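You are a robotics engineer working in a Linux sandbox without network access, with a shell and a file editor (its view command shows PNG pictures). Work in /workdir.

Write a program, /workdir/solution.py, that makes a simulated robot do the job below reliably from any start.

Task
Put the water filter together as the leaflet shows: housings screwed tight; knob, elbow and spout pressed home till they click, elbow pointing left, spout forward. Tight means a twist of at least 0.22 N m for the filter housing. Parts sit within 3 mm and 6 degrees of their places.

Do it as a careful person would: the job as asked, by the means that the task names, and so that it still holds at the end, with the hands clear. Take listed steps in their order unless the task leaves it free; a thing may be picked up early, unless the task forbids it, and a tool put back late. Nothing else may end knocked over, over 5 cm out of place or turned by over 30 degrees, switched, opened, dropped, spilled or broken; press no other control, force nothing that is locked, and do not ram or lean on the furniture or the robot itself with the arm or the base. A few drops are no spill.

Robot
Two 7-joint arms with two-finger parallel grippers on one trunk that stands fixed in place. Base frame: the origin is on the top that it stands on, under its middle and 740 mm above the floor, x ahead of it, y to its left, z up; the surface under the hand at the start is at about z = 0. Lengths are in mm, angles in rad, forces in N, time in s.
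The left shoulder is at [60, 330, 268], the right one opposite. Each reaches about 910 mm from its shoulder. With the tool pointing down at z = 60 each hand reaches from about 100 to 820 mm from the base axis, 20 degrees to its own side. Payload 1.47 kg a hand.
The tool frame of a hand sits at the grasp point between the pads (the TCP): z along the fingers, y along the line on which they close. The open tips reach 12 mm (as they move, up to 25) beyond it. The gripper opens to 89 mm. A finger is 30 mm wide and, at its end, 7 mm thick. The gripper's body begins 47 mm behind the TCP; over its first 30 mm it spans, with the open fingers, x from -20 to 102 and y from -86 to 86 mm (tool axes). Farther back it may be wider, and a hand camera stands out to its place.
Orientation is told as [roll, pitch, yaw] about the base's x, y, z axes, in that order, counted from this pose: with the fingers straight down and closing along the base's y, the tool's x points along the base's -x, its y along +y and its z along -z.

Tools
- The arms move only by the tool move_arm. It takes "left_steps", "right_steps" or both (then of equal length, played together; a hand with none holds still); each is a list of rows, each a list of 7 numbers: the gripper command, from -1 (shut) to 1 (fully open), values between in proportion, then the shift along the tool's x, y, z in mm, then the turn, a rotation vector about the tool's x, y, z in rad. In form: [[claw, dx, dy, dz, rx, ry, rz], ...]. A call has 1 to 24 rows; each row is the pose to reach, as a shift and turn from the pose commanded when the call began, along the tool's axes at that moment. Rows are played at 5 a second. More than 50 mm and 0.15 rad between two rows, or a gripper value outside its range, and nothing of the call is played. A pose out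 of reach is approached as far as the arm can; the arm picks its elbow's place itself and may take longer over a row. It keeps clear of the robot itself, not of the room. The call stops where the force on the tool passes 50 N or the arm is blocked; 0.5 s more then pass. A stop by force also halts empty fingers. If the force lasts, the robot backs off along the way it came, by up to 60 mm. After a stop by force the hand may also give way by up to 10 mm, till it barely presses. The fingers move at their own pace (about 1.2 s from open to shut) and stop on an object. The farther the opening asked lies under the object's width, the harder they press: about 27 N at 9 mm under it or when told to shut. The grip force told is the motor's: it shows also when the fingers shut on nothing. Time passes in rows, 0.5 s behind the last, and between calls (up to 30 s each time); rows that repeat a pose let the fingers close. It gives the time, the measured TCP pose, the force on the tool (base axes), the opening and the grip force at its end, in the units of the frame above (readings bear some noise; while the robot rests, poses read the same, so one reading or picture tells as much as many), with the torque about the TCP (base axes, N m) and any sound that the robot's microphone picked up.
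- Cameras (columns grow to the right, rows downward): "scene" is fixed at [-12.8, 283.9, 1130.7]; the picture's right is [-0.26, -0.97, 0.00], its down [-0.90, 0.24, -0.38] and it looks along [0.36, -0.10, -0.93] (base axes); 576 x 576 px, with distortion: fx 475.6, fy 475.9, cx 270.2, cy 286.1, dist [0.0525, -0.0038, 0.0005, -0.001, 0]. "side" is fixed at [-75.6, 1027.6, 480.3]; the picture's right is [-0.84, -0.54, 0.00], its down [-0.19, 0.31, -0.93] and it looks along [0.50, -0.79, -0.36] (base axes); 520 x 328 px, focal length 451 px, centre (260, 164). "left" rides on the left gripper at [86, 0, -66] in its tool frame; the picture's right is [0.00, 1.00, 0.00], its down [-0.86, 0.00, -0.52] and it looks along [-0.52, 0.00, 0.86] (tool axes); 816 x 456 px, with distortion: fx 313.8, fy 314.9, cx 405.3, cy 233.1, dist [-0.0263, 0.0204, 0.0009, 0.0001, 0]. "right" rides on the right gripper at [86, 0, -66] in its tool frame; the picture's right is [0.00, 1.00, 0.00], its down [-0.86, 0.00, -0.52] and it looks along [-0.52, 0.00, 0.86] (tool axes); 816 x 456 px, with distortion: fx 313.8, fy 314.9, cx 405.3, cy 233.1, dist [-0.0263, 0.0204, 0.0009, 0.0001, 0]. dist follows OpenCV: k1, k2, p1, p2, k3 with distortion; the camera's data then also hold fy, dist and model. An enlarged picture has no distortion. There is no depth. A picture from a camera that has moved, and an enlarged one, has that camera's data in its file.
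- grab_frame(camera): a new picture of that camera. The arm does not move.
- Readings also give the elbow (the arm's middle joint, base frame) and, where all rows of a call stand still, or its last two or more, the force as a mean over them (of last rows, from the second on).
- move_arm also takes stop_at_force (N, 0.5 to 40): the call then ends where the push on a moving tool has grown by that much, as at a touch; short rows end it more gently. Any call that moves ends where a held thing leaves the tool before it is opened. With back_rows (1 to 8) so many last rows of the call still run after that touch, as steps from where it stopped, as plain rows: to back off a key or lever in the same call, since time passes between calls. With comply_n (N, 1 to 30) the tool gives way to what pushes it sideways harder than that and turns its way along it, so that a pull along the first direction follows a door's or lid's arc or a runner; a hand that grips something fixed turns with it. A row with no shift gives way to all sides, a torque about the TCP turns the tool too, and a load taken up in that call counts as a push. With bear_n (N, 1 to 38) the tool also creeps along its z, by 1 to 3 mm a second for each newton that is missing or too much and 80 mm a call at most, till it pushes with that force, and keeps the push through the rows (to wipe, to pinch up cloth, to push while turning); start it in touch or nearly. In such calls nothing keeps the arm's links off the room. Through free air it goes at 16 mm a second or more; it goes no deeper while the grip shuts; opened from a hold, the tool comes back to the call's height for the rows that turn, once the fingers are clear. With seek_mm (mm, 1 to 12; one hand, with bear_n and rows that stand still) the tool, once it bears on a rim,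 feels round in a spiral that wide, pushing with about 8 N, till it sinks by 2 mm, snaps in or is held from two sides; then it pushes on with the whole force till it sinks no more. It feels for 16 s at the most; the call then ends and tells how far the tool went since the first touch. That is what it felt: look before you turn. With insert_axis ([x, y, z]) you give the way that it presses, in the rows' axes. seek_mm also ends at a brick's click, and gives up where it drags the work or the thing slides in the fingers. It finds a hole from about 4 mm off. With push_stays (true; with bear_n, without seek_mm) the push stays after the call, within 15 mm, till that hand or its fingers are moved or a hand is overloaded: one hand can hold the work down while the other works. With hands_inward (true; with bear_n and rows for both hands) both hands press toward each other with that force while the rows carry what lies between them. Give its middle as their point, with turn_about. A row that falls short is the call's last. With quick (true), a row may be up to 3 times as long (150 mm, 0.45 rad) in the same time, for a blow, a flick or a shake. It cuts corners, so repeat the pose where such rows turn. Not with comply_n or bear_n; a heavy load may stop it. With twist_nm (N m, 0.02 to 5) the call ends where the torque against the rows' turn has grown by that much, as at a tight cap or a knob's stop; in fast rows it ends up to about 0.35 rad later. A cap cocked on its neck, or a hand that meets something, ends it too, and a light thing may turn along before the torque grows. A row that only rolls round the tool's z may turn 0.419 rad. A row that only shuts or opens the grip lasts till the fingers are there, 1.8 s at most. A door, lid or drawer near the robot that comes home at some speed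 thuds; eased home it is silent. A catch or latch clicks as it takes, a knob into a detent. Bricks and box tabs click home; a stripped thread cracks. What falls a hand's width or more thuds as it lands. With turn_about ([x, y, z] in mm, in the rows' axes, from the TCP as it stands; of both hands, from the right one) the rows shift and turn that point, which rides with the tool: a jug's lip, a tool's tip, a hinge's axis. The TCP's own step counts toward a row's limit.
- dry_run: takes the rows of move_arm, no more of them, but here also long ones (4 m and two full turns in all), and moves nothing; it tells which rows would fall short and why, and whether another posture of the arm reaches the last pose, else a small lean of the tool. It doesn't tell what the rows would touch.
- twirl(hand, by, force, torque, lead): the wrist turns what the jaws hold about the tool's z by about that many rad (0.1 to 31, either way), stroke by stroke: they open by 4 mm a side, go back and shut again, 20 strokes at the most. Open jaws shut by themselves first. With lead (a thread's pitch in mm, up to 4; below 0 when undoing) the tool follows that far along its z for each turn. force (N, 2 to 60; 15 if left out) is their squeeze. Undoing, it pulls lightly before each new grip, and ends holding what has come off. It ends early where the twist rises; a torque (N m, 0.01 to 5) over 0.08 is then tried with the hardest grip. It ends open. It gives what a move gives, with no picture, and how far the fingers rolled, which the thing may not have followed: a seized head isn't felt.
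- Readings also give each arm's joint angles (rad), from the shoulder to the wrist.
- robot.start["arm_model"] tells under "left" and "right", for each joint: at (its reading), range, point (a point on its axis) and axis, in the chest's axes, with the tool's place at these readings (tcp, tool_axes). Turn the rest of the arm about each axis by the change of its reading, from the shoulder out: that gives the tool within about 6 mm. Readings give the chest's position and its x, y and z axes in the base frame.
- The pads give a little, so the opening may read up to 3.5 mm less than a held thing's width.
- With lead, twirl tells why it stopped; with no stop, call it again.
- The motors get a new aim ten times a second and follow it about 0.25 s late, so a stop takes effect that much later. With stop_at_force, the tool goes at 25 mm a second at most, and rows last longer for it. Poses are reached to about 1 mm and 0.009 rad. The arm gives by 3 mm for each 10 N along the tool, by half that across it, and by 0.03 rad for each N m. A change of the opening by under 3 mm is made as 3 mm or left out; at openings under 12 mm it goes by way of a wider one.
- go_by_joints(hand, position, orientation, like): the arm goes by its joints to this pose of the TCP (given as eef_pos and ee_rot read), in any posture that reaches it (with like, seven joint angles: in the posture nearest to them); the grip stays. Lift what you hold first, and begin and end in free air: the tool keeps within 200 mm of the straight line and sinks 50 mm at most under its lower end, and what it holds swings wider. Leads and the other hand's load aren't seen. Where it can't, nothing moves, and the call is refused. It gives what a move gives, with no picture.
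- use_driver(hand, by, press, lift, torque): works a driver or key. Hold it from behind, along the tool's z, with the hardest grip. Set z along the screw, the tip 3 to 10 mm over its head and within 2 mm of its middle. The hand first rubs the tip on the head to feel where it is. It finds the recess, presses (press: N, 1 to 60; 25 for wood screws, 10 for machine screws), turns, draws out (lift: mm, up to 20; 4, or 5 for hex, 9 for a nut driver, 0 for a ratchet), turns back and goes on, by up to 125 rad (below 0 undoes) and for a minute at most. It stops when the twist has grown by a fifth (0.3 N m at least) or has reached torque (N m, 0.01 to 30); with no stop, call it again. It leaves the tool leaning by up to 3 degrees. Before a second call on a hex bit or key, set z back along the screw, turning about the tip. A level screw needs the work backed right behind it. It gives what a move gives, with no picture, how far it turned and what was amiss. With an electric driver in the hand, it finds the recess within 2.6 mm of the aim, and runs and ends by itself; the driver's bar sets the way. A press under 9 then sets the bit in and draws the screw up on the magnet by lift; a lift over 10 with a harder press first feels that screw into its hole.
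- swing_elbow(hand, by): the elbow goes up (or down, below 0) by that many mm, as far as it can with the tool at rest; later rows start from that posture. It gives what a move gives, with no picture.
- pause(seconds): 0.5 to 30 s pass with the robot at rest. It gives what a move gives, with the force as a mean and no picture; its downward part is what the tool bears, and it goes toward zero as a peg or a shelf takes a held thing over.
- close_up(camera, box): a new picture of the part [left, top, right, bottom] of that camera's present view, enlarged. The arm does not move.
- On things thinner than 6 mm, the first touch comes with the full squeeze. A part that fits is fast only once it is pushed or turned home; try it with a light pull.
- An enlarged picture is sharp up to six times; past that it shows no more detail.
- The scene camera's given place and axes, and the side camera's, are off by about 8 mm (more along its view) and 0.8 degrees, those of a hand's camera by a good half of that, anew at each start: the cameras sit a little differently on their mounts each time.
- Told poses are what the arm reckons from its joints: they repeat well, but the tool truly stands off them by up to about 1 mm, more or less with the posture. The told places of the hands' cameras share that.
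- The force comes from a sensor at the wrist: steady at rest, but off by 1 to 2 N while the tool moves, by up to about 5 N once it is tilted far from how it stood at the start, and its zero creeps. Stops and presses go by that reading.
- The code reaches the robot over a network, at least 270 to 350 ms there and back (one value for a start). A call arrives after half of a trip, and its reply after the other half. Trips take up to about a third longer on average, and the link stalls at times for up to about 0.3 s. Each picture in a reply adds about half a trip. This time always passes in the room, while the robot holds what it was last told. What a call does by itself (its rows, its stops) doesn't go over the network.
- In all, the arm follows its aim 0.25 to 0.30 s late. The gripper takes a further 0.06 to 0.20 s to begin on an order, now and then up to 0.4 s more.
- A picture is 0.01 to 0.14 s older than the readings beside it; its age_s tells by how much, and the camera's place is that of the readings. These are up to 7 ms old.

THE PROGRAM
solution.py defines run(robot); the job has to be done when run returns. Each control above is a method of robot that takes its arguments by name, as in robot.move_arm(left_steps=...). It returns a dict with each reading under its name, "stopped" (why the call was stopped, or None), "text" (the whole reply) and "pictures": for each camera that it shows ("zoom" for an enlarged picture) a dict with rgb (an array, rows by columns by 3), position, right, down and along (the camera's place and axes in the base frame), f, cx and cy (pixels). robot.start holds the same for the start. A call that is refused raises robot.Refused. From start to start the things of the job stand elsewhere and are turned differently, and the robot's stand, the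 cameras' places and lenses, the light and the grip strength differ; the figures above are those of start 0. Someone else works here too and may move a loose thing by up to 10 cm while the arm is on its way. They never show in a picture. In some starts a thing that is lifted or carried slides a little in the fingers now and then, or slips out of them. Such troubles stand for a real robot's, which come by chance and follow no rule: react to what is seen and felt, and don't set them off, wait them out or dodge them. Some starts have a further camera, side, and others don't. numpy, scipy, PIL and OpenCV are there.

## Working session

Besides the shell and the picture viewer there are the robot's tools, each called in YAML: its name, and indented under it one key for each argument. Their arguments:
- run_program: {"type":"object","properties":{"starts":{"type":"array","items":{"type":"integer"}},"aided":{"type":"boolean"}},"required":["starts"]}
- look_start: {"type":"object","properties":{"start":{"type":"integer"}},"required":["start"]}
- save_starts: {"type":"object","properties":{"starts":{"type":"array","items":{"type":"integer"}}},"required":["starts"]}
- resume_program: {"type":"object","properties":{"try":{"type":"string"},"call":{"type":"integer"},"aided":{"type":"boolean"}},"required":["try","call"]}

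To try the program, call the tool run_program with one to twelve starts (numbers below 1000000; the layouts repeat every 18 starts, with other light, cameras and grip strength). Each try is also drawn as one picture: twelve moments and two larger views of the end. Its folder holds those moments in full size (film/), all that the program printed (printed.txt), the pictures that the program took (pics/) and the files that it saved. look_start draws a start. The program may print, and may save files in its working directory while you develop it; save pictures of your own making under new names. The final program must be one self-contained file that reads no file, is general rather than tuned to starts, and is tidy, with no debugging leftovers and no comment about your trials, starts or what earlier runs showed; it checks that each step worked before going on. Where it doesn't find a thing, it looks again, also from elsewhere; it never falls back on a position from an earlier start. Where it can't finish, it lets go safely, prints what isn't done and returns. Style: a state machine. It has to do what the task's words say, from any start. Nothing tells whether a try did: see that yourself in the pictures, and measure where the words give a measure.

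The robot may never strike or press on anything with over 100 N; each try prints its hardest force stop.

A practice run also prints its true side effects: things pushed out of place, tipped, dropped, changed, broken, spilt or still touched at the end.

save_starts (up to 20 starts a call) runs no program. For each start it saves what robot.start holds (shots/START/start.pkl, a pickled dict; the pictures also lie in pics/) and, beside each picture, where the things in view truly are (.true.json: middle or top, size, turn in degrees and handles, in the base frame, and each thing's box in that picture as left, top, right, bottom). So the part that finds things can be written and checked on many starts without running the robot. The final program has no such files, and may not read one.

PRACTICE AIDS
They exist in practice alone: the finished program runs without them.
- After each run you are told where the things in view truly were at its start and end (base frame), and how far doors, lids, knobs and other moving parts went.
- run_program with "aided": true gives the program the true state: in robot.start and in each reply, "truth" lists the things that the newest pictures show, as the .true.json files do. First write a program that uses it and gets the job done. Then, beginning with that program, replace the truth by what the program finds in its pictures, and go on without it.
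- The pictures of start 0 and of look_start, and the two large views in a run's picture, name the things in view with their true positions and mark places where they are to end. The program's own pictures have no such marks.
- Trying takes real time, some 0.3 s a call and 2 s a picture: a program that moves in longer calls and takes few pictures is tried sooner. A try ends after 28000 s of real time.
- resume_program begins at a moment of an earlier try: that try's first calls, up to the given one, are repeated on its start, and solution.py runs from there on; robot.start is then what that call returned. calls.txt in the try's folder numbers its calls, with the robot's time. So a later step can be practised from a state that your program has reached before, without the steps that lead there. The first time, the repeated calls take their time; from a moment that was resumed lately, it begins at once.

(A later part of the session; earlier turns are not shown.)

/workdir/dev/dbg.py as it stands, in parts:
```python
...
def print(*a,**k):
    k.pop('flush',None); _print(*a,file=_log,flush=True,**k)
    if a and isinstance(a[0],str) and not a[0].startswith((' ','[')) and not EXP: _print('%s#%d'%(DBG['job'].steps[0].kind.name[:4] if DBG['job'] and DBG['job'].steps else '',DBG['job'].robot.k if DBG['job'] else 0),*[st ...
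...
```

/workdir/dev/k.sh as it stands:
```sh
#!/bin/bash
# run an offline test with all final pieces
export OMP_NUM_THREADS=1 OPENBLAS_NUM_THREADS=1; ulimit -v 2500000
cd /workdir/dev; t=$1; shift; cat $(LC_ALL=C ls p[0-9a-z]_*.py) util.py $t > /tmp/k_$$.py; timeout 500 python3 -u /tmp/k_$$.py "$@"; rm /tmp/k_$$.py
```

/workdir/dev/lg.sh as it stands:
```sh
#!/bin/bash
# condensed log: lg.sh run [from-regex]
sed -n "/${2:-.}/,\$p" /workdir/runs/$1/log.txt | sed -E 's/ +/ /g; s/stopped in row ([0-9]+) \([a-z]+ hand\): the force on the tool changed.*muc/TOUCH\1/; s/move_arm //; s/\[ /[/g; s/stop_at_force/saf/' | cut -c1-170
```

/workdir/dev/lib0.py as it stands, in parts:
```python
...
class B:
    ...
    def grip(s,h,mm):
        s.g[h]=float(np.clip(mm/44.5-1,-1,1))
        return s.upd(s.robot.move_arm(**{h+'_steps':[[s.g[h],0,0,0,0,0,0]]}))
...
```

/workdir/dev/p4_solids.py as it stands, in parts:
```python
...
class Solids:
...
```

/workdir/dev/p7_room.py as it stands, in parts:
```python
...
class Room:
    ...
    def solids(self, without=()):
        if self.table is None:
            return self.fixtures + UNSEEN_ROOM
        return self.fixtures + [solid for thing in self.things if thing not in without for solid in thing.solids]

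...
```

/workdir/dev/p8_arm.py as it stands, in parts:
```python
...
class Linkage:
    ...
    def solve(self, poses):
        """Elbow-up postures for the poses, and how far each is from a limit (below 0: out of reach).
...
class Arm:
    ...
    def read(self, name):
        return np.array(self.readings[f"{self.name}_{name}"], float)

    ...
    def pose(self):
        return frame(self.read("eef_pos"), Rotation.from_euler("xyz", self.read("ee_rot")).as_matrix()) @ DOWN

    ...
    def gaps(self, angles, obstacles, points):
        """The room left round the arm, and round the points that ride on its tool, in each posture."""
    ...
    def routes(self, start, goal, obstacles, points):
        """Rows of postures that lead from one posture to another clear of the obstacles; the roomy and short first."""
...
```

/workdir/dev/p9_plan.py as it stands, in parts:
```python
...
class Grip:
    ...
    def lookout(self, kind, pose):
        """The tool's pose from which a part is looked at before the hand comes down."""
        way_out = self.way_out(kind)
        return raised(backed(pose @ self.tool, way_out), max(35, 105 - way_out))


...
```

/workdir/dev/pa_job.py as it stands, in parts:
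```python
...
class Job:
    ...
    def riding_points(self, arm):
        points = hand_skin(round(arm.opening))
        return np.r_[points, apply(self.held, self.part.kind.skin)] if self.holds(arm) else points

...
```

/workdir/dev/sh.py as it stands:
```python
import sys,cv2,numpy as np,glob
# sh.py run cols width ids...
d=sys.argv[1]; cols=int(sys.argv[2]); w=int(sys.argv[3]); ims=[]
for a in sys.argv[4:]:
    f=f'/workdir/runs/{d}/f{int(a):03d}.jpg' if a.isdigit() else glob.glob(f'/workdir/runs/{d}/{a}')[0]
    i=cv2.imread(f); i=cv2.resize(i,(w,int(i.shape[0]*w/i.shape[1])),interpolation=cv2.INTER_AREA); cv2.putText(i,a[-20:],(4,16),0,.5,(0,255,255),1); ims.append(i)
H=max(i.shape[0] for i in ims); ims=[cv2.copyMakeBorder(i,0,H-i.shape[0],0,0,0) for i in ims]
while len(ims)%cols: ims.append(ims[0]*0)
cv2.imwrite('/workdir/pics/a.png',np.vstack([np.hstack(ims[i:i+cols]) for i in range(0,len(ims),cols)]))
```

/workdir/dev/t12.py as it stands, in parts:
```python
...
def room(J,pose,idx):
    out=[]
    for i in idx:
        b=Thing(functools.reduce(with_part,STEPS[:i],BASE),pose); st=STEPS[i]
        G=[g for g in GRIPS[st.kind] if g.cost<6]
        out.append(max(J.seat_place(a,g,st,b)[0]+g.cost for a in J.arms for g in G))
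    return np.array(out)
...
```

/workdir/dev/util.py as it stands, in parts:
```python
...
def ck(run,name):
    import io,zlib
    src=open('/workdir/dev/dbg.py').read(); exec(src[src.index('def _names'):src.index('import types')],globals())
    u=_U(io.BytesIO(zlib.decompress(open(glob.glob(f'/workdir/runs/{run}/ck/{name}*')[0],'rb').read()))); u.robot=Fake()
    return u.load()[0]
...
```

```bash
cd /workdir/dev; for r in 19 24 28; do echo == $r; ./lg.sh 024_start$r | grep -B24 -m1 'housing does not go in' | cut -c1-140; done; echo == 20;  ./lg.sh 024_start20 | grep -B14 -A22 -m1 'housing is not home' | cut -c1-140
```

```text
== 19
[558 t1021 cpu84] INSPECT right housing
[558 t1021 cpu84] CHOOSE right housing
 chose right housing [44. -494. 27.5] [0. -89.4 77.3] grip cost 8.0 rise 67.0
[558 t1021 cpu85] APPROACH right housing
 fit 81 find_again m0.67 n97 moved [0. 4.1 -0.7] [0.2 -0.1 -0.3] -> [32.5 -541.1 27.5] [-0.1 -89.6 77.1]
 fit 82 find_again m0.61 n82 moved [0. -0. 0.3] [0.5 -0.1 0. ] -> [32.5 -541.1 27.7] [-179.4 -89.9 -103.6]
[566 t1033 cpu86] GRIP right housing
 #568 {'saf': 6} at [27.1 -566.2 34.3] op 70.1 F[-0.1 -0.7 -0.6] T[0.08, -0.02, 0.0] 
[571 t1043 cpu86] CARRY right housing
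 to base [444.8 -238. 36.7] [0.1 0.2 83.9]
[573 t1049 cpu86] ALIGN right housing
 fit 83 find_again m0.58 n160 moved [0.6 -0.1 0.1] [-0.1 -0. -0.5] -> [373.3 -285.4 0.1] [-0.1 0. 23.4]
 fit 84 measure_hold m0.30 n35 moved [0. 0.2 0.6] [-0. -0.1 0. ] -> [444.8 -237.5 260.1] [0.1 0.2 83.9]
 fit 85 measure_hold m0.63 n68 moved [-0.8 -7. 3.3] [-16.4 2.2 0. ] -> [444. -244.7 262.8] [0.6 16.7 84.1]
 fit 86 measure_hold m0.30 n35 moved [0.1 0.5 14.5] [0.7 -0.2 -0. ] -> [444.9 -237.3 260. ] [0.1 -0.5 83.9]
 fit 87 find_again m0.67 n327 moved [-0.4 0.3 -0.6] [-0.2 0.1 0.2] -> [372.9 -285.1 -0.6] [-0.2 0.2 23.6]
 fit 88 measure_hold m0.55 n60 moved [-0.2 0. -1.1] [-0.2 -0.3 -0. ] -> [446.2 -238.4 215.2] [-0.3 0.1 83.2]
[583 t1059 cpu86] SCREW right housing
 #584 {'saf': 5} at [446.5 -225.6 214.9] op 56.0 F[-0.6 -0.2 1. ] T[0.1, 0.03, 0.01] TOUCH2 
 fit 89 measure_hold m0.54 n59 moved [0.2 -0.1 1. ] [0.1 0.3 0. ] -> [445.1 -237.9 207.6] [0.2 0.4 83.7]
 fit 90 measure_hold m0.42 n47 moved [-0.1 0. -0.7] [-0.2 -0.6 -0. ] -> [444.8 -237.8 205.9] [-0.7 0.6 83.6]
 fit 91 measure_hold m0.12 n19 moved [0.2 0.2 2.3] [0.8 0.3 0. ] -> [445.1 -237.7 195. ] [0.3 -0.3 83.7]
 #587 {'bear_n': 9, 'seek_mm': 4} at [442.3 -223.7 213.7] op 56.0 F[-0.8 0.2 8.1] T[0.04, 0.1, -0.02] 
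 #589 {'saf': 7} at [440.9 -225. 212.9] op 56.0 F[0.4 -0.4 -0.4] T[0.13, 0.04, -0.01] TOUCH3 
screw: the housing does not go in
== 24
[335 t567 cpu86] VERIFY right mineral cartridge
 fit 66 find_again m0.74 n113 moved [0.3 0. 0. ] [-0.3 -0.4 0. ] -> [434.5 -302.4 89.8] [-0. -0.3 -38.5]
[337 t568 cpu86] INSPECT right housing
[337 t568 cpu86] CHOOSE right housing
 chose right housing [129.7 -503. 26.2] [0. -89. 70.1] grip cost 8.0 rise 67.0
[337 t568 cpu88] APPROACH right housing
 fit 67 find_again m0.65 n95 moved [0.9 3.6 0.5] [0.6 -0.2 -0.8] -> [112.7 -548.7 27.6] [-0.6 -89.6 70. ]
 fit 68 find_again m0.58 n80 moved [-0.2 -0. 0.7] [0.9 -0.4 0.1] -> [112.5 -548.7 28.3] [-179.7 -89.4 -110.9]
[345 t582 cpu89] GRIP right housing
 #347 {'saf': 6} at [103.3 -573.4 34.6] op 70.0 F[-0.8 0.5 0.1] T[-0.05, -0.06, -0.08] 
[350 t593 cpu89] CARRY right housing
 to base [603. -283. 36.9] [-0.1 0.1 -83.5]
[353 t601 cpu89] ALIGN right housing
 fit 69 find_again m0.70 n227 moved [0.8 0.4 -0.1] [0.2 0.1 -0.2] -> [517.6 -278.3 -0.1] [-0.3 -0.1 -173.7]
 fit 70 measure_hold m0.32 n38 moved [0.2 -0.3 0.4] [0.9 -0. -0. ] -> [603.2 -283.6 259.5] [0. 1. -83.5]
 fit 71 measure_hold m0.69 n77 moved [-0.9 6.1 1.8] [15. 1.6 -0. ] -> [602.1 -277.1 261. ] [0. 15.3 -83.5]
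 fit 72 measure_hold m0.34 n40 moved [0.1 -0.3 14.3] [0.9 0.1 -0. ] -> [603.1 -283.6 259.4] [-0.1 1.1 -83.5]
 fit 73 find_again m0.76 n418 moved [0.3 0.3 0.5] [0.2 0.2 0.3] -> [518. -278. 0.5] [-0.2 -0.2 -173.4]
 fit 74 measure_hold m0.61 n70 moved [0. 0. 0.1] [-0. -0.3 0. ] -> [603.2 -283.5 216.1] [-0. 0.2 -83.5]
[363 t611 cpu90] SCREW right housing
 #364 {'saf': 5} at [606.5 -293.5 215.2] op 56.0 F[-1. 0. 0.4] T[0.0, -0.08, -0.05] TOUCH3 
 fit 75 measure_hold m0.60 n67 moved [0.1 -0.1 -0.1] [0. -0.5 0. ] -> [605.1 -282.3 207.2] [0.4 0.1 -83.5]
 #367 {'bear_n': 9, 'seek_mm': 4} at [605.8 -289.8 214.5] op 56.0 F[-1. -0.7 8. ] T[0.04, -0.07, -0.04] 
 #369 {'saf': 7} at [606.1 -288.5 214. ] op 56.0 F[-0.7 0.1 -0.6] T[-0.04, -0.08, -0.05] TOUCH3 
screw: the housing does not go in
== 28
[504 t897 cpu78] VERIFY right housing
 fit 77 find_again m0.66 n96 moved [0. 0. -1.2] [0.2 0. 0. ] -> [327.3 -260. 88.3] [0.1 0.1 -112.5]
[506 t898 cpu79] INSPECT right housing
[506 t898 cpu79] CHOOSE right housing
 chose right housing [113.9 -494.4 30.2] [-0. -89.2 162.9] grip cost 8.0 rise 67.0
[506 t898 cpu80] APPROACH right housing
 fit 78 find_again m0.61 n89 moved [-1.4 1. 1.3] [0.1 0.4 -0.4] -> [162.6 -508.8 32.1] [-0.3 -89.6 162.8]
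 fit 79 find_again m0.54 n75 moved [0.4 0.1 0.1] [0.3 1. -0.2] -> [163.1 -508.8 32.2] [-179.8 -89.4 -17.9]
[513 t908 cpu80] GRIP right housing
 #515 {'saf': 6} at [188. -516.8 38.4] op 70.4 F[0.3 0.7 0.3] T[-0.09, 0.02, 0.09] 
[518 t918 cpu80] CARRY right housing
 to base [394.8 -208.4 37. ] [-0.1 0.1 67.5]
[521 t926 cpu81] ALIGN right housing
 fit 80 find_again m0.72 n188 moved [0.9 -0.7 -0.1] [-0.1 -0.1 -0.4] -> [336.8 -271.9 -0.1] [-0.1 -0. 37.1]
 fit 81 measure_hold m0.32 n40 moved [0.2 0.5 0.2] [-0.4 0.2 -0. ] -> [395. -207.5 259.9] [-0.1 0.6 67.3]
 fit 82 measure_hold m0.65 n74 moved [-2.7 -6.4 1.7] [-15.7 6.3 -0. ] -> [392.1 -214.4 261.3] [-0.3 17. 67.3]
 fit 83 measure_hold m0.32 n40 moved [-1.8 -5.1 11.6] [-14.4 5.5 -0. ] -> [392.9 -213. 257.3] [-0.6 15.5 67.2]
 fit 84 find_again m0.70 n319 moved [-0.4 0.3 -0.3] [-0.1 -0.2 0.3] -> [336.4 -271.6 -0.3] [-0.2 -0.1 37.4]
 fit 85 measure_hold m0.69 n77 moved [0.1 -0. 0. ] [-0.1 0.1 -0. ] -> [396.1 -209.4 216. ] [-0.1 0.2 67.4]
[531 t936 cpu81] SCREW right housing
 #532 {'saf': 5} at [399.4 -198.1 215.6] op 56.0 F[-1.4 -0.3 0.8] T[0.08, -0.11, 0.07] TOUCH2 
 fit 86 measure_hold m0.69 n77 moved [0. -0. -0.1] [0. -0. -0.] -> [395. -209. 206.6] [-0. -0.3 67.4]
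 #535 {'bear_n': 9, 'seek_mm': 4} at [394.3 -197.8 214.2] op 55.6 F[0.4 -1. 5.6] T[-0.25, -0.16, 0.09] 
 #537 {'saf': 7} at [393.5 -198.1 212.9] op 55.6 F[-1.3 -0.4 -1. ] T[0.05, -0.14, 0.08] TOUCH3 
screw: the housing does not go in
== 20
 #381 {'bear_n': 4, 'twist_nm': 0.1} at [543. -246.2 134.5] op 55.9 F[8. -9.4 3.6] T[-0.17, 0.01, 0.03] 
 #385 {'bear_n': 4, 'twist_nm': 0.1} at [541.7 -243.5 132.7] op 54.8 F[5.9 -8.5 2.4] T[0.2, -0.25, 0.05] 
 #389 {'bear_n': 4, 'twist_nm': 0.1} at [540.2 -243.1 132.2] op 55.9 F[3. -4.6 3.6] T[0.31, -0.04, 0.03] 
 #393 {'bear_n': 4, 'twist_nm': 0.1} at [539.8 -242.7 131.5] op 55.1 F[0. -2.8 4.1] T[0.34, -0.11, 0.02] 
 #397 {'bear_n': 4, 'twist_nm': 0.1} at [539.7 -242.5 131.1] op 55.9 F[-4.4 3. 4.3] T[0.27, 0.03, 0.04] 
 #401 {'bear_n': 4, 'twist_nm': 0.1} at [539.4 -242.6 131.3] op 54.8 F[-4.7 5. 1.7] T[0.17, 0.28, 0.01] 
 #405 {'bear_n': 4, 'twist_nm': 0.1} at [539.6 -242.7 134.1] op 55.1 F[-11.6 7.8 3.3] T[0.18, 0.29, 0.04] 
 #409 {'bear_n': 4, 'twist_nm': 0.1} at [543.7 -248.4 136.1] op 55.1 F[-6.8 2. 2.7] T[0.64, -0.3, 0.04] 
 #413 {'bear_n': 4, 'twist_nm': 0.1} at [544.5 -246.8 132.1] op 55.5 F[-0.6 1.7 -0.1] T[0.25, 0.03, -0.49] stopped in row 4 (right hand): th
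 #415 {} at [544.3 -246.9 132. ] op 55.5 F[0.7 -0.5 -0.1] T[-0.5, -0.18, 0.1] 
 #416 {} at [544.7 -246.6 132.3] op 55.5 F[1.2 0. -0.5] T[-0.13, -0.05, 0.72] 
[416 t764 cpu67] RELEASE right housing
[419 t768 cpu67] VERIFY right housing
 fit 68 find_again m0.27 n45 moved [0.8 -1. -0.7] [4.3 1.6 0. ] -> [541.1 -244.6 88. ] [-4. 2.5 -128.2]
verify: the housing is not home
[421 t770 cpu67] RECOVER right housing
[422 t772 cpu67] SURVEY right housing
 survey 2 12 views
 found base [457.5 -241.2 -1.1] [-0.1 0.1 -173.8] True T [457. -242. 31.]
 found housing [358.2 -479.8 103.4] [-179.8 0.4 180. ] False T [358. -479. 57.]
 found housing [458.3 -470.8 103.3] [179.8 0.5 -180. ] False T [458. -469. 57.]
 found housing [544.8 -247.1 33.3] [0. 0.6 -173.8] True T [543. -247. 89.]
 found spout [468.1 -566.2 18.4] [0.5 1.8 -84.5] True T [469. -595. 88.]
 found elbow [368.1 -574.6 17.4] [-0.2 -0.4 -87.3] True T [368. -582. 28.]
[463 t838 cpu80] MAKE_ROOM right housing
[463 t838 cpu80] INSPECT right housing
[463 t838 cpu80] CHOOSE right housing
[463 t838 cpu80] INSPECT right housing
[463 t838 cpu80] CHOOSE right housing
 chose right housing [358.2 -479.8 103.4] [179.5 0. 60. ] grip cost 20.0 rise 62.0
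[463 t838 cpu83] APPROACH right housing
 fit 69 find_again m0.51 n77 moved [-0.6 1.1 1.6] [-0.1 0.3 -0. ] -> [358. -479. 52.5] [179.7 0.2 60. ]
 fit 70 find_again m0.54 n79 moved [-0.2 -0.6 1.2] [0. 0.1 -0. ] -> [357.8 -479.6 53.7] [179.8 0.2 60. ]
[470 t864 cpu83] GRIP right housing
 #472 {'saf': 6} at [353.4 -486.6 80.3] op 69.9 F[0.2 0.3 -0.2] T[0.02, 0.02, 0.01] 
[475 t874 cpu83] CARRY right housing
 to floor [350. -546.5 31.8] [-90. 90. 0.]
```

```bash
cd /workdir/dev; ./lg.sh 024_start19 '^\[589' | head -32| cut -c1-140; python3 sh.py 024_start19 3 640 82 84 85 88 89 93
```

```text
[589 t1083 cpu87] RECOVER right housing
[590 t1084 cpu87] CARRY right housing
 to base [445.2 -238.1 35.7] [0. 0.2 83.6]
[591 t1086 cpu87] ALIGN right housing
 fit 92 find_again m0.64 n317 moved [0.3 -0.5 -0.7] [-0.2 -0.2 0.2] -> [373.2 -285.6 -0.7] [-0.2 -0.2 23.8]
 fit 93 measure_hold m0.08 n15 moved [0. 0.7 0.9] [-0.9 0.1 -0. ] -> [444.8 -237.6 259.1] [0.2 1.1 83.8]
 fit 94 measure_hold m0.43 n52 moved [0.9 8.8 0.6] [1.8 -0.2 0. ] -> [445.7 -229.4 258.8] [0.2 -1.7 83.8]
 fit 95 measure_hold m0.04 n11 moved [0.7 7.3 0.7] [1.8 0.1 0. ] -> [445.5 -230.9 244.9] [0.5 -1.6 83.8]
 fit 96 find_again m0.66 n333 moved [-0.4 0.1 -0.7] [-0.2 0.1 -0.1] -> [372.8 -285.5 -0.7] [-0.2 0.1 23.7]
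 fit 97 measure_hold m0.64 n65 moved [0.5 1.7 -0.2] [3.8 -0.9 0.1] -> [445.4 -236.4 215.1] [-1. -3.8 83.8]
[601 t1096 cpu87] SCREW right housing
 #602 {'saf': 5} at [445.9 -235.2 134.7] op 56.0 F[0.4 -0.3 -0.4] T[0.12, 0.03, -0.02] 
 #603 {'saf': 5} at [445.5 -235.9 123. ] op 56.0 F[0.3 -0.4 -0.6] T[0.11, 0.01, -0.01] 
 #604 {'saf': 4} at [446. -235. 120.4] op 56.0 F[1.2 1.9 -1.8] T[0.08, -0.02, 0.0] TOUCH4 
[606 t1109 cpu87] CHOOSE right housing
 chose right housing [445.8 -237.6 41.8] [0.1 -0.2 -126.3] grip cost 0.0 rise 42.0
[606 t1109 cpu88] APPROACH right housing
 fit 98 find_again m0.57 n84 moved [-0.1 0.1 -0.5] [0.6 -0.3 0. ] -> [445.7 -237.3 93.8] [0. 0.5 -126.3]
 fit 99 find_again m0.63 n91 moved [-0.1 -0. 0.4] [-0.2 0.1 -0. ] -> [445.6 -237.3 94.2] [0. 0.3 -126.3]
[613 t1120 cpu88] GRIP right housing
 #615 {'saf': 6} at [445. -237.7 137.6] op 70.4 F[0. -0.5 0.3] T[0.06, 0.0, 0.01] 
[616 t1126 cpu88] SCREW right housing
 #617 {'saf': 4} at [445.3 -237.9 138. ] op 56.0 F[0. -0.4 0.5] T[0.04, 0.0, 0.02] TOUCH3 
 #621 {'bear_n': 4, 'twist_nm': 0.1} at [445.2 -237.7 137.7] op 56.0 F[0.5 -2.1 4.1] T[-0.05, 0.05, 0.05] 
 #625 {'bear_n': 4, 'twist_nm': 0.1} at [445.5 -237.8 134.9] op 55.0 F[1. -2.7 4.1] T[0.02, 0.09, 0.04] 
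 #629 {'bear_n': 4, 'twist_nm': 0.1} at [445.4 -237.5 134.2] op 56.0 F[0.7 -2.5 3.6] T[0.03, 0.06, 0.03] 
 #633 {'bear_n': 4, 'twist_nm': 0.1} at [445.8 -237.8 133.9] op 54.4 F[0.9 -2.7 4.5] T[-0.14, -0.17, 0.03] 
 #637 {'bear_n': 4, 'twist_nm': 0.1} at [444.7 -237.5 133.8] op 56.0 F[-0.4 -1.5 4. ] T[-0.15, -0.1, 0.05] 
 #641 {'bear_n': 4, 'twist_nm': 0.1} at [445.4 -237.6 132.7] op 55.0 F[-0.6 -2.5 3.3] T[0.1, -0.29, 0.03] 
 #645 {'bear_n': 4, 'twist_nm': 0.1} at [444.5 -237.3 132.5] op 55.7 F[1.2 -2.7 4.2] T[-0.05, 0.07, -0.01] 
 #649 {'bear_n': 4, 'twist_nm': 0.1} at [445. -237.5 130.7] op 55.0 F[-0.1 -1.7 4.4] T[0.12, -0.06, -0.02] 
 #653 {'bear_n': 4, 'twist_nm': 0.1} at [444.5 -237.2 131.1] op 55.7 F[-0.4 -0.7 5. ] T[-0.36, 0.08, -0.04] 
```

View /workdir/pics/a.png

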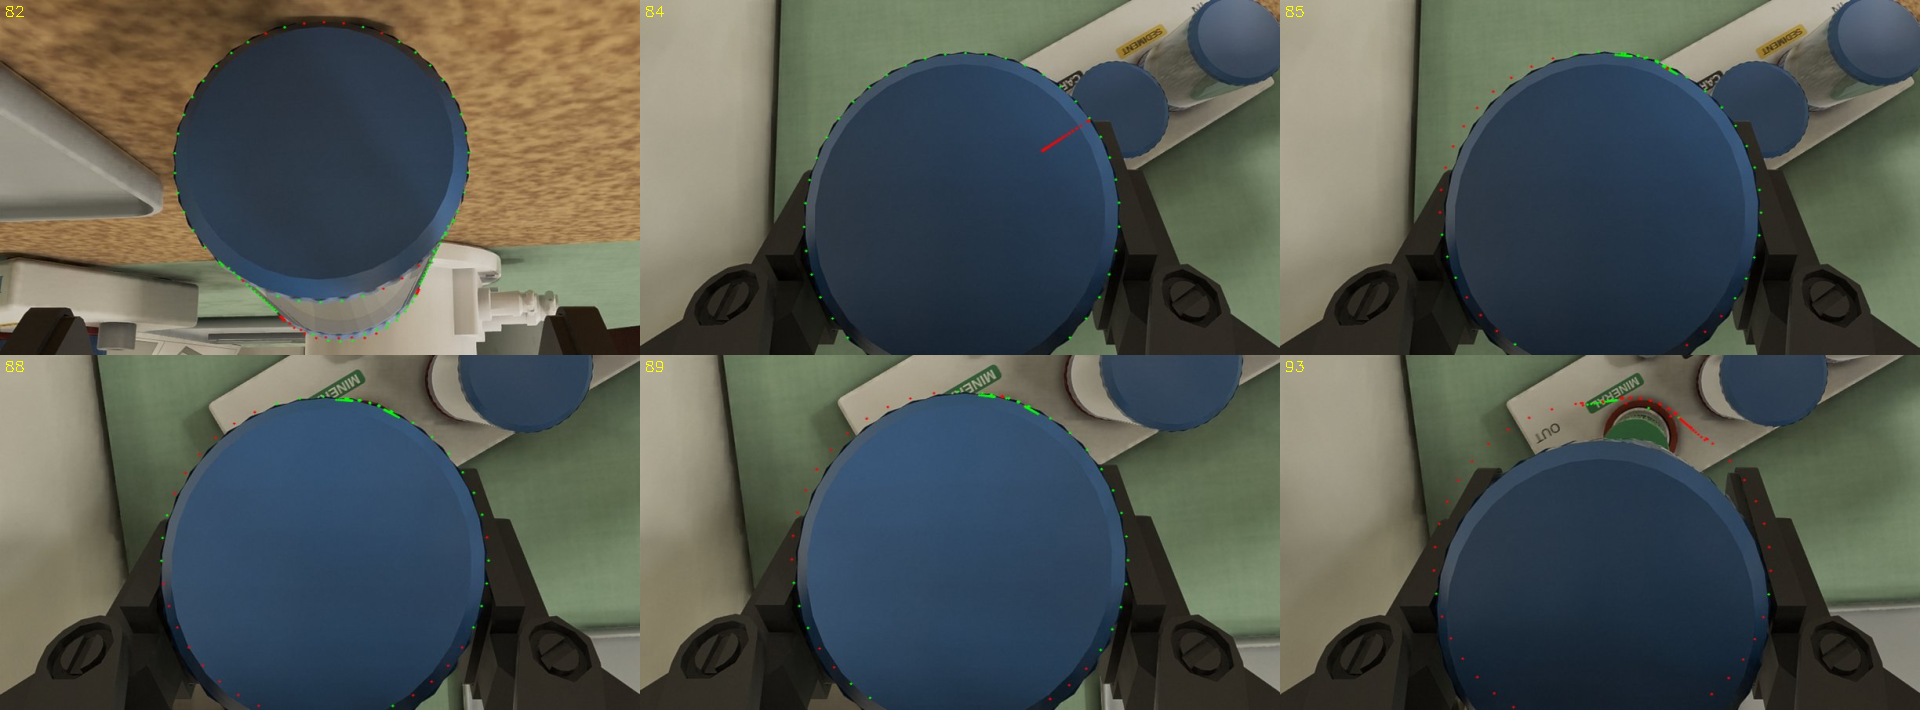

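```bash
cd /workdir/dev; for r in 30 31 32; do echo == $r; ./lg.sh 024_start$r | grep -B16 -m1 'base is not where' | cut -c1-140; done;  ./lg.sh 024_start31 | grep -B8 -A3 -m1 'base is not to be' | cut -c1-140; echo == 22; ./lg.sh 024_start22 | grep -B8 -A14 -m1 'no clear way' | cut -c1-140; echo == 33;  ./lg.sh 024_start33 '^\[12[0-9]' | head -50 | cut -c1-140; sed -n 505,516p ../runs/024_start22/calls.txt | cut -c1-250
```

```text
== 30
[551 t955 cpu89] RELEASE right housing
[554 t959 cpu89] CHOOSE right housing
 chose right housing [406.2 -205.5 31.8] [60. -90. 0.] grip cost 12.0 rise 62.0
[554 t959 cpu90] APPROACH right housing
 fit 75 find_again m0.42 n66 moved [0.2 4. -1. ] [-0.6 0.3 0. ] -> [380.2 -247. 30.8] [-0. -89.4 60.1]
 fit 76 find_again m0.40 n62 moved [-0. 0.2 0.2] [0.4 -0.2 0.2] -> [380.1 -246.9 31. ] [0.2 -89.8 60. ]
[561 t970 cpu91] GRIP right housing
 #563 {'saf': 6} at [369. -266.7 40.1] op 70.3 F[-0.2 -0.5 1.1] T[0.01, 0.0, 0.01] 
[566 t980 cpu91] CARRY right housing
 to base [468.9 22.6 36.3] [-0.1 0.1 117.4]
[568 t985 cpu91] ALIGN right housing
 fit 77 find_again m0.43 n33 moved [-1.1 -1.8 0.1] [0. -0. -0.4] -> [474.3 8.3 0.1] [0. -0. 26.9]
 fit 78 measure_hold m0.49 n62 moved [0.3 -0.4 -0.3] [0.9 0.5 0. ] -> [468.9 22.4 258.5] [0. -0.9 117.1]
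 fit 79 measure_hold m0.50 n62 moved [0. -0.5 -0.4] [1.1 0.9 0. ] -> [468.7 22.4 258.4] [0.3 -1.3 117.1]
 fit 80 measure_hold m0.48 n55 moved [1.5 -3.8 11. ] [-5.1 -3. -0. ] -> [470.2 19. 255.9] [-0.4 6.1 117.1]
 fit 81 find_again m0.26 n20 moved [0.1 -0.7 0.3] [-0. 0. -0.1] -> [474.4 7.6 0.3] [-0. 0. 26.8]
align: the base is not where it was
== 31
 fit 81 measure_hold m0.57 n68 moved [-0.2 0.7 -0.3] [-0.2 -0. -0. ] -> [379.9 -141.1 40.2] [0.8 89.9 -89.3]
 fit 82 measure_hold m0.55 n66 moved [-0.4 -1.2 13.6] [-0.2 -0. -0. ] -> [379.8 -143. 40.2] [0.4 89.9 -89.7]
[450 t788 cpu75] SET_DOWN right housing
 #451 {'saf': 4} at [380.7 -136.1 37.7] op 54.4 F[0. 0.8 -0.3] T[-0.07, -0.07, 0.01] TOUCH6 
[451 t790 cpu75] RELEASE right housing
[454 t795 cpu75] CHOOSE right housing
 chose right housing [380. -111.5 28. ] [90. -90. 0.] grip cost 12.0 rise 62.0
[454 t795 cpu77] APPROACH right housing
 fit 83 find_again m0.41 n63 moved [2.7 1.9 -0.8] [-0.9 -0. 0.1] -> [382.7 -162.1 27.2] [-0.1 -89.1 90.2]
 fit 84 find_again m0.44 n63 moved [-0.1 0.1 0.4] [0.1 0. 0.2] -> [382.6 -162. 27.6] [-0.1 -89.2 90.3]
[461 t806 cpu77] GRIP right housing
 #463 {'saf': 6} at [383.2 -184.1 36.7] op 70.1 F[-0.2 0.1 -0.1] T[-0.03, -0.02, -0.01] 
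[466 t816 cpu77] CARRY right housing
 to base [514.5 -275.9 35.9] [-0.1 0.3 -74.7]
[468 t825 cpu78] ALIGN right housing
 fit 85 find_again m0.20 n26 moved [0.9 -3.1 -0.1] [0. -0. 2.5] -> [511.6 -265.4 -0.1] [-0. 0. -162.2]
align: the base is not where it was
== 32
 fit 76 measure_hold m0.33 n49 moved [-0.9 0.9 -1.5] [-1.1 0. 0. ] -> [529.2 -122.4 39. ] [-172.3 -88.8 82.5]
 fit 77 measure_hold m0.27 n42 moved [-0.4 2. 9.2] [0.4 -0. -0. ] -> [529.7 -121.3 35.8] [-20.8 -89.7 -69. ]
[500 t834 cpu106] SET_DOWN right housing
 #501 {'saf': 4} at [531.2 -128.7 36.7] op 54.4 F[1. -0.2 1.2] T[-0.08, 0.09, 0.04] TOUCH5 
[501 t836 cpu106] RELEASE right housing
[504 t840 cpu106] CHOOSE right housing
 chose left housing [530. -153.5 28. ] [90. 75. 180.] grip cost 14.5 rise 54.0
[506 t849 cpu108] APPROACH left housing
 fit 78 find_again m0.37 n58 moved [2.8 -1.7 1.3] [0.5 -0. -0.5] -> [532.8 -102.7 29.3] [87.9 75. 177.5]
 fit 79 find_again m0.40 n61 moved [0.1 0.2 -0.3] [0.4 -0. -0.7] -> [532.9 -102.4 28.9] [86.5 75. 175.4]
[515 t863 cpu109] GRIP left housing
 #517 {'saf': 6} at [535.7 -69.2 38.5] op 69.4 F[-0.2 -0.5 0.8] T[0.06, -0.07, 0.0] 
[520 t873 cpu109] CARRY left housing
 to base [587.3 44.9 36.1] [-0.2 0. -67.4]
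[523 t880 cpu109] ALIGN left housing
 fit 80 find_again m0.00 n0 moved [0. 0. 0.] [0. 0. 0.] -> [503.4 25.2 0. ] [0. 0. -157.4]
align: the base is not where it was
 found housing [357.4 -496.2 105.6] [-178.5 0.6 179.8] False T [357. -498. 57.]
 found spout [464. -592.2 17.2] [0.7 0.4 -86.2] True T [463. -618. 88.]
 found elbow [361.2 -592.9 19.5] [0.2 0.1 -86.2] True T [363. -601. 28.]
 survey 7 22 views
 found base [511. -261.4 0. ] [0. 0. -164.6] False T [512. -262. 31.]
 found housing [356.7 -496.9 105. ] [-179.2 1. 180. ] False T [357. -498. 57.]
 found spout [464. -592.2 17.3] [0.7 0.4 -86.7] True T [463. -618. 88.]
 found elbow [361.5 -592.9 17.9] [0.2 -0.1 -85.8] True T [363. -601. 28.]
survey: the base is not to be seen
[734 t1322 cpu198] RECOVER right housing
[734 t1322 cpu198] SURVEY right housing
 survey 8 12 views
== 22
 #497 {} at [441.6 -68.4 131.2] op 55.2 F[0.6 -0.6 1.1] T[0.15, 0.38, 0.51] 
[497 t898 cpu89] RELEASE right housing
[500 t903 cpu89] VERIFY right housing
 fit 76 find_again m0.65 n94 moved [-0.2 -0.4 -0.9] [0.2 -0. 0. ] -> [441.5 -68.4 88.5] [0.1 0.3 -96.7]
[502 t904 cpu89] INSPECT right housing
[502 t904 cpu89] CHOOSE right housing
 chose left housing [270.2 -408.4 31.1] [-96.8 -74.9 53.5] grip cost 14.5 rise 54.0
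[504 t911 cpu90] APPROACH left housing
approach: the left arm has no clear way
[514 t924 cpu90] RECOVER left housing
[514 t924 cpu90] SURVEY left housing
 survey 2 12 views
 found base [430.6 -60.6 -0.6] [-0. 0.1 -126.6] True T [430. -60. 31.]
 found housing [269.2 -408.3 31.5] [-101.3 -74.7 57.6] False T [232. -373. 32.]
 found spout [441.2 -420.8 20.9] [0.4 2.3 -90.7] True T [440. -451. 88.]
 found elbow [340.7 -419.9 17.2] [-0.3 -0. -91.7] True T [340. -428. 28.]
[558 t991 cpu95] MAKE_ROOM right housing
[558 t991 cpu95] INSPECT right housing
[558 t991 cpu95] CHOOSE right housing
 chose left housing [269.2 -408.3 31.5] [-101.3 -74.7 57.6] grip cost 14.5 rise 54.0
[558 t991 cpu95] APPROACH left housing
approach: the left arm has no clear way
[570 t1011 cpu96] RECOVER left housing
== 33
[125 t243 cpu46] GRIP right seal
 #127 {'saf': 6} at [437.5 62.1 41.8] op 20.4 F[0.1 0.2 0.2] T[-0.02, 0.03, -0.01] 
[130 t251 cpu46] CARRY right seal
 #131 go_by_joints {} at [435.6 62.5 167. ] op 0.0 F[0.3 0.1 0. ] T[-0.02, 0.04, -0.01] stopped (right hand): the held thing left the tool; 
carry: stopped (right hand): the held thing left the tool; the commanded pose is now the measured one
[131 t253 cpu46] RECOVER right seal
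[134 t257 cpu46] SURVEY right seal
 survey 2 3 views
 found seal [250.8 102.2 14.7] [-0. -0.6 -0. ] True T [250. 102. 15.]
 found seal [350. 93.9 14.7] [0.1 0.3 0. ] True T [350. 94. 15.]
 found seal [250.8 102.2 14.7] [-0. -0.6 -0. ] True T [250. 102. 15.]
 found sediment cartridge [440.2 -23.8 3.8] [-0.3 -0.4 0. ] True T [440. -23. 47.]
 found mineral cartridge [340.6 -15.5 3.7] [-0.2 -0.2 0. ] True T [341. -15. 47.]
 found carbon cartridge [242.1 -49.7 4.1] [-0.2 0.2 -0. ] True T [243. -50. 47.]
[148 t287 cpu48] MAKE_ROOM left seal
[148 t287 cpu48] INSPECT left seal
[148 t287 cpu48] CHOOSE left seal
 chose right seal [350. 93.9 14.7] [-0. 0.3 -30. ] grip cost 5.699999999999999 rise 19.0
[150 t297 cpu50] APPROACH right seal
 fit 20 find_again m0.69 n73 moved [-1. -0.1 -1.1] [0.1 -0.2 -0. ] -> [349. 93.9 16.2] [0.1 0.2 -30. ]
 fit 21 find_again m0.64 n63 moved [0.6 -0.1 -1. ] [-0. 0.6 0. ] -> [349.6 93.8 15.1] [-0.2 0.6 -30. ]
[159 t310 cpu50] GRIP right seal
 #161 {'saf': 6} at [338.2 70.9 41.3] op 20.0 F[0.1 0.2 0.3] T[-0.02, 0.02, -0.01] 
[164 t318 cpu50] CARRY right seal
 to base [602.1 -292.6 31.1] [-0.2 0.1 -103.1]
[166 t321 cpu51] ALIGN right seal
 fit 22 find_again m0.81 n411 moved [-0.1 1. -0.5] [0.3 0.1 -0. ] -> [516.6 -302.8 -0.5] [-0.3 0. -163.1]
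 fit 23 measure_hold m0.65 n58 moved [0.5 2.6 0.3] [-1. -0.5 0. ] -> [576.9 -283.8 119.8] [0.6 -0.8 -103. ]
 fit 24 find_again m0.78 n359 moved [0.2 -0.4 -0.1] [0.2 0.1 -0.1] -> [516.8 -303.2 -0.1] [-0.2 0. -163.2]
 fit 25 measure_hold m0.66 n59 moved [0. 0.2 0. ] [0.2 -0.1 -0. ] -> [577.3 -286. 76.2] [-0.2 0.6 -103.2]
[176 t332 cpu51] DROP right seal
 #177 {'saf': 4} at [576.2 -290.6 74.8] op 5.2 F[0. 0.1 0. ] T[-0.02, 0.01, 0.01] 
 #182 {'saf': 14} at [601.8 -296.5 67. ] op 52.0 F[0.2 0.2 0.4] T[-0.02, 0.03, -0.01] 
[182 t344 cpu51] RELEASE right seal
[184 t347 cpu51] VERIFY right seal
 fit 26 find_again m0.78 n54 moved [-0.5 -0.7 1.2] [-0.9 0.3 0. ] -> [601.8 -292.8 35.5] [-0.2 -0.8 -103.2]
[186 t348 cpu51] INSPECT right seal
[186 t348 cpu51] CHOOSE right seal
choose: there is no room to take the seal
[186 t348 cpu52] RECOVER right seal
[187 t350 cpu52] SURVEY right seal
 survey 3 3 views
 found sediment cartridge [438.8 -23.5 5.3] [-0. 0.2 0. ] True T [440. -23. 47.]
 found mineral cartridge [340.3 -15.2 4. ] [0.3 -0.4 0. ] True T [341. -15. 47.]
 found carbon cartridge [241.5 -50. 4.5] [-0.1 -0. -0. ] True T [243. -50. 47.]
[200 t377 cpu52] MAKE_ROOM left seal
[200 t377 cpu52] INSPECT left seal
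[200 t377 cpu52] CHOOSE left seal
choose: there is no room to take the seal
[200 t377 cpu53] RECOVER left seal
505 913.7 s go_by_joints
506 916.5 s go_by_joints
507 919.0 s move_arm
508 920.8 s move_arm
509 922.6 s move_arm
510 924.2 s move_arm
511 926.5 s go_by_joints
512 928.8 s go_by_joints
513 931.6 s go_by_joints
514 933.3 s move_arm
515 934.6 s pause
516 935.0 s grab_frame
```

```bash
cd /workdir/dev; ./lg.sh 024_start33 '^\[200' | head -12; sed -n 198,214p ../runs/024_start33/calls.txt; cat > t18.py <<'E'
for run,name in (('024_start33','201_SURVEY'),('024_start33','212_RECOVER'),('024_start29','958_RECOVER'),('024_start22','514_RECOVER'),('024_start19','223_RECOVER'),('024_start21','555_RECOVER'),('024_start25','828_RECOVER'),('024_start30','279_RECOVER'),('024_start32','369_RECOVER'),('024_start32','1056_RECOVER')):
    try: J=ck(run,name)
    except IndexError: print('no',run,name); continue
    a=J.arm; print(run,name,a.name,'tcp',a.pose[:3,3],'z',a.pose[:3,2],'x',a.pose[:3,0],'q',a.read('joint angles'),'trouble',J.trouble)
    others=[s for o in J.arms if o is not a for s in o.solids()]
    ob=Solids(J.room.solids()+others); P=J.riding_points(a)
    print('   gap',a.gaps(a.read('joint angles'),ob,P),'ik',a.linkage.solve(a.pose),'route to park',len(next(a.routes(a.read('joint angles'),a.parked,ob,P),[])))
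    if J.part and J.grip and J.held is None:
        g=J.grip.lookout(J.part.kind,J.part.pose); q,l=a.linkage.solve(g); print('   goal',g[:3,3],'z',g[:3,2],'x',g[:3,0],q,l,len(next(a.routes(a.read('joint angles'),q[0],ob,P),[])))
print(a.linkage.low,a.linkage.high)
E
./k.sh t18.py
```

```text
[200 t377 cpu52] MAKE_ROOM left seal
[200 t377 cpu52] INSPECT left seal
[200 t377 cpu52] CHOOSE left seal
choose: there is no room to take the seal
[200 t377 cpu53] RECOVER left seal
[201 t380 cpu53] SURVEY left seal
survey: the left arm has no clear way
[212 t394 cpu53] RECOVER left seal
[212 t394 cpu53] SURVEY left seal
survey: the left arm has no clear way
[222 t406 cpu54] RECOVER left seal
[222 t406 cpu54] SURVEY left seal
198 375.9 s go_by_joints
199 377.3 s pause
200 377.6 s grab_frame
201 379.6 s move_arm
202 383.8 s go_by_joints
203 385.4 s move_arm
204 387.2 s move_arm
205 388.7 s go_by_joints
206 390.3 s move_arm
207 391.9 s go_by_joints
208 393.5 s move_arm
209 395.4 s move_arm
210 397.2 s move_arm
211 401.1 s go_by_joints
212 402.7 s move_arm
213 404.1 s go_by_joints
214 405.7 s move_arm
024_start33 201_SURVEY left tcp [352.9 279.3 225. ] z [-0.26 -0.45 -0.85] x [-0.43 -0.74  0.52] q [-0.13 -0.33 -0.02  2.41  0.41  1.44 -2.38] trouble [250.77 102.17  17.17]
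   gap [40.] ik (array([[-0.16, -0.33,  0.  ,  2.41,  0.42,  1.44, -2.38]]), array([0.67])) route to park 2
   goal [246.18  76.2  147.58] z [ 0.3  -0.   -0.95] x [-0.95  0.   -0.3 ] [[ 1.08 -0.54  0.    2.83 -0.41  0.74 -1.77]] [0.33] 2
024_start33 212_RECOVER left tcp [245.2 164.4 502.9] z [-0.36  0.21 -0.91] x [ 0.79 -0.46 -0.42] q [ 0.68 -0.22 -0.02  1.43  0.08  2.35  0.18] trouble [250.77 102.17  17.17]
   gap [40.] ik (array([[ 0.66, -0.22,  0.  ,  1.43,  0.08,  2.35,  0.18]]), array([0.75])) route to park 2
   goal [246.18  76.2  147.58] z [ 0.3  -0.   -0.95] x [-0.95  0.   -0.3 ] [[ 1.08 -0.54  0.    2.83 -0.41  0.74 -1.77]] [0.33] 1
024_start29 958_RECOVER left tcp [176.8 -75.5 284.6] z [-0.    0.52 -0.85] x [0.   0.85 0.52] q [ 1.66  0.29 -0.36  1.52 -0.05  1.88  2.85] trouble [176.47 128.41   7.12]
   gap [40.] ik (array([[ 1.66,  0.29, -0.36,  1.52, -0.05,  1.88,  2.85]]), array([0.2])) route to park 4
   goal [ 54.9  136.81  48.24] z [ 0.88 -0.47 -0.04] x [-0.47 -0.88 -0.04] [[ 2.78  0.59  0.    2.68 -0.86  1.45  1.62]] [0.28] 1
024_start22 514_RECOVER left tcp [600.9  81.2 453.1] z [ 0.12 -0.16 -0.98] x [-0.53 -0.84  0.07] q [ 0.37  0.43  0.02  0.86  0.09  1.68 -1.71] trouble [ 231.77 -372.63   29.51]
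   gap [40.] ik (array([[ 0.39,  0.43,  0.  ,  0.86,  0.1 ,  1.68, -1.72]]), array([0.92])) route to park 2
   goal [ 212.17 -332.06  140.22] z [-0.07 -0.29 -0.95] x [-0.74  0.65 -0.15] [[ 1.31  0.61  0.    1.53  0.21  0.74 -2.7 ]] [0.35] 1
024_start19 223_RECOVER right tcp [ 480.4 -142.1  397.7] z [-0.03 -0.21 -0.98] x [ 0.51 -0.84  0.16] q [ 0.45  0.09  0.07  1.44 -0.17  1.75  1.53] trouble [139.68 113.75  17.37]
   gap [40.] ik (array([[ 0.51,  0.08,  0.  ,  1.44, -0.17,  1.75,  1.53]]), array([1.36])) route to park 2
   goal [155.12 135.23 147.74] z [ 0.21 -0.21 -0.95] x [ 0.68 -0.67  0.3 ] [[ 1.47  0.25  0.    1.95 -0.25  1.15  2.39]] [0.67] 1
024_start21 555_RECOVER right tcp [ 563.  -334.8  293. ] z [-0.24  0.88 -0.42] x [-0.1   0.4   0.91] q [-0.46  0.55  0.07  1.4   0.85  1.94 -2.22] trouble [ 560.65 -324.59   49.74]
   gap [40.] ik (array([[-0.41,  0.55,  0.  ,  1.4 ,  0.87,  1.96, -2.23]]), array([0.82])) route to park 1
024_start25 828_RECOVER right tcp [ 351.8 -296.7  326.6] z [-0.    0.1  -0.99] x [ 0.   -0.99 -0.1 ] q [ 0.   -0.64  0.02  2.33  0.12  1.46  1.57] trouble [ 440.   -254.     32.17]
   gap [40.] ik (array([[ 0.03, -0.64,  0.  ,  2.33,  0.1 ,  1.45,  1.59]]), array([0.83])) route to park 2
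024_start30 279_RECOVER right tcp [ 394.9 -187.   578.4] z [ 0.   -0.01 -1.  ] x [0.93 0.38 0.  ] q [ 0.4   0.02  0.01  0.92 -0.01  2.2   0.02] trouble [204.73 257.2   43.97]
   gap [40.] ik (array([[ 0.41,  0.02,  0.  ,  0.92, -0.01,  2.2 ,  0.02]]), array([0.9])) route to park 2
   goal [204.79 257.67 189.04] z [-0.   -0.01 -1.  ] x [ 0.26  0.97 -0.01] [[ 1.33  0.5   0.    1.48 -0.    1.17  0.02]] [1.53] 1
024_start32 369_RECOVER right tcp [ 609.1 -101.2  411.2] z [ 0.01 -0.01 -1.  ] x [ 0.67 -0.74  0.01] q [ 0.41  0.75 -0.02  0.4   0.    1.99  1.23] trouble [234.04 321.53  44.1 ]
   gap [40.] ik (array([[ 0.4 ,  0.75,  0.  ,  0.4 , -0.01,  1.99,  1.23]]), array([0.45])) route to park 2
   goal [233.59 321.77 189.16] z [ 0.01 -0.   -1.  ] x [ 0.87 -0.5   0.01] [[ 1.31  0.81  0.    0.98 -0.01  1.36  1.84]] [1.03] 1
024_start32 1056_RECOVER right tcp [427.8 -16.7 419.3] z [ 0.92 -0.38 -0.13] x [ 0.12 -0.05  0.99] q [ 1.17 -0.11  0.07  2.13 -1.42  1.56  2.03] trouble [ 350.   -251.     32.35]
   gap [40.] ik (array([[ 1.23, -0.11,  0.  ,  2.13, -1.43,  1.56,  2.03]]), array([1.03])) route to park 3
[-3.05 -2.02 -3.05 -0.05 -3.05 -1.66 -3.05] [3.05 2.06 3.05 3.16 3.05 3.11 3.05]
```

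```bash
cd /workdir/dev; grep -l dry_run *.py; grep -rh -i -E "dry|refus" ../runs/0*/printed.txt | cut -c1-300 | sort | uniq -c | sort -rn | head
```

```text
      1 ['Refused', 'start']
      1 Refused: -19 is not a number from 0 to 456
```

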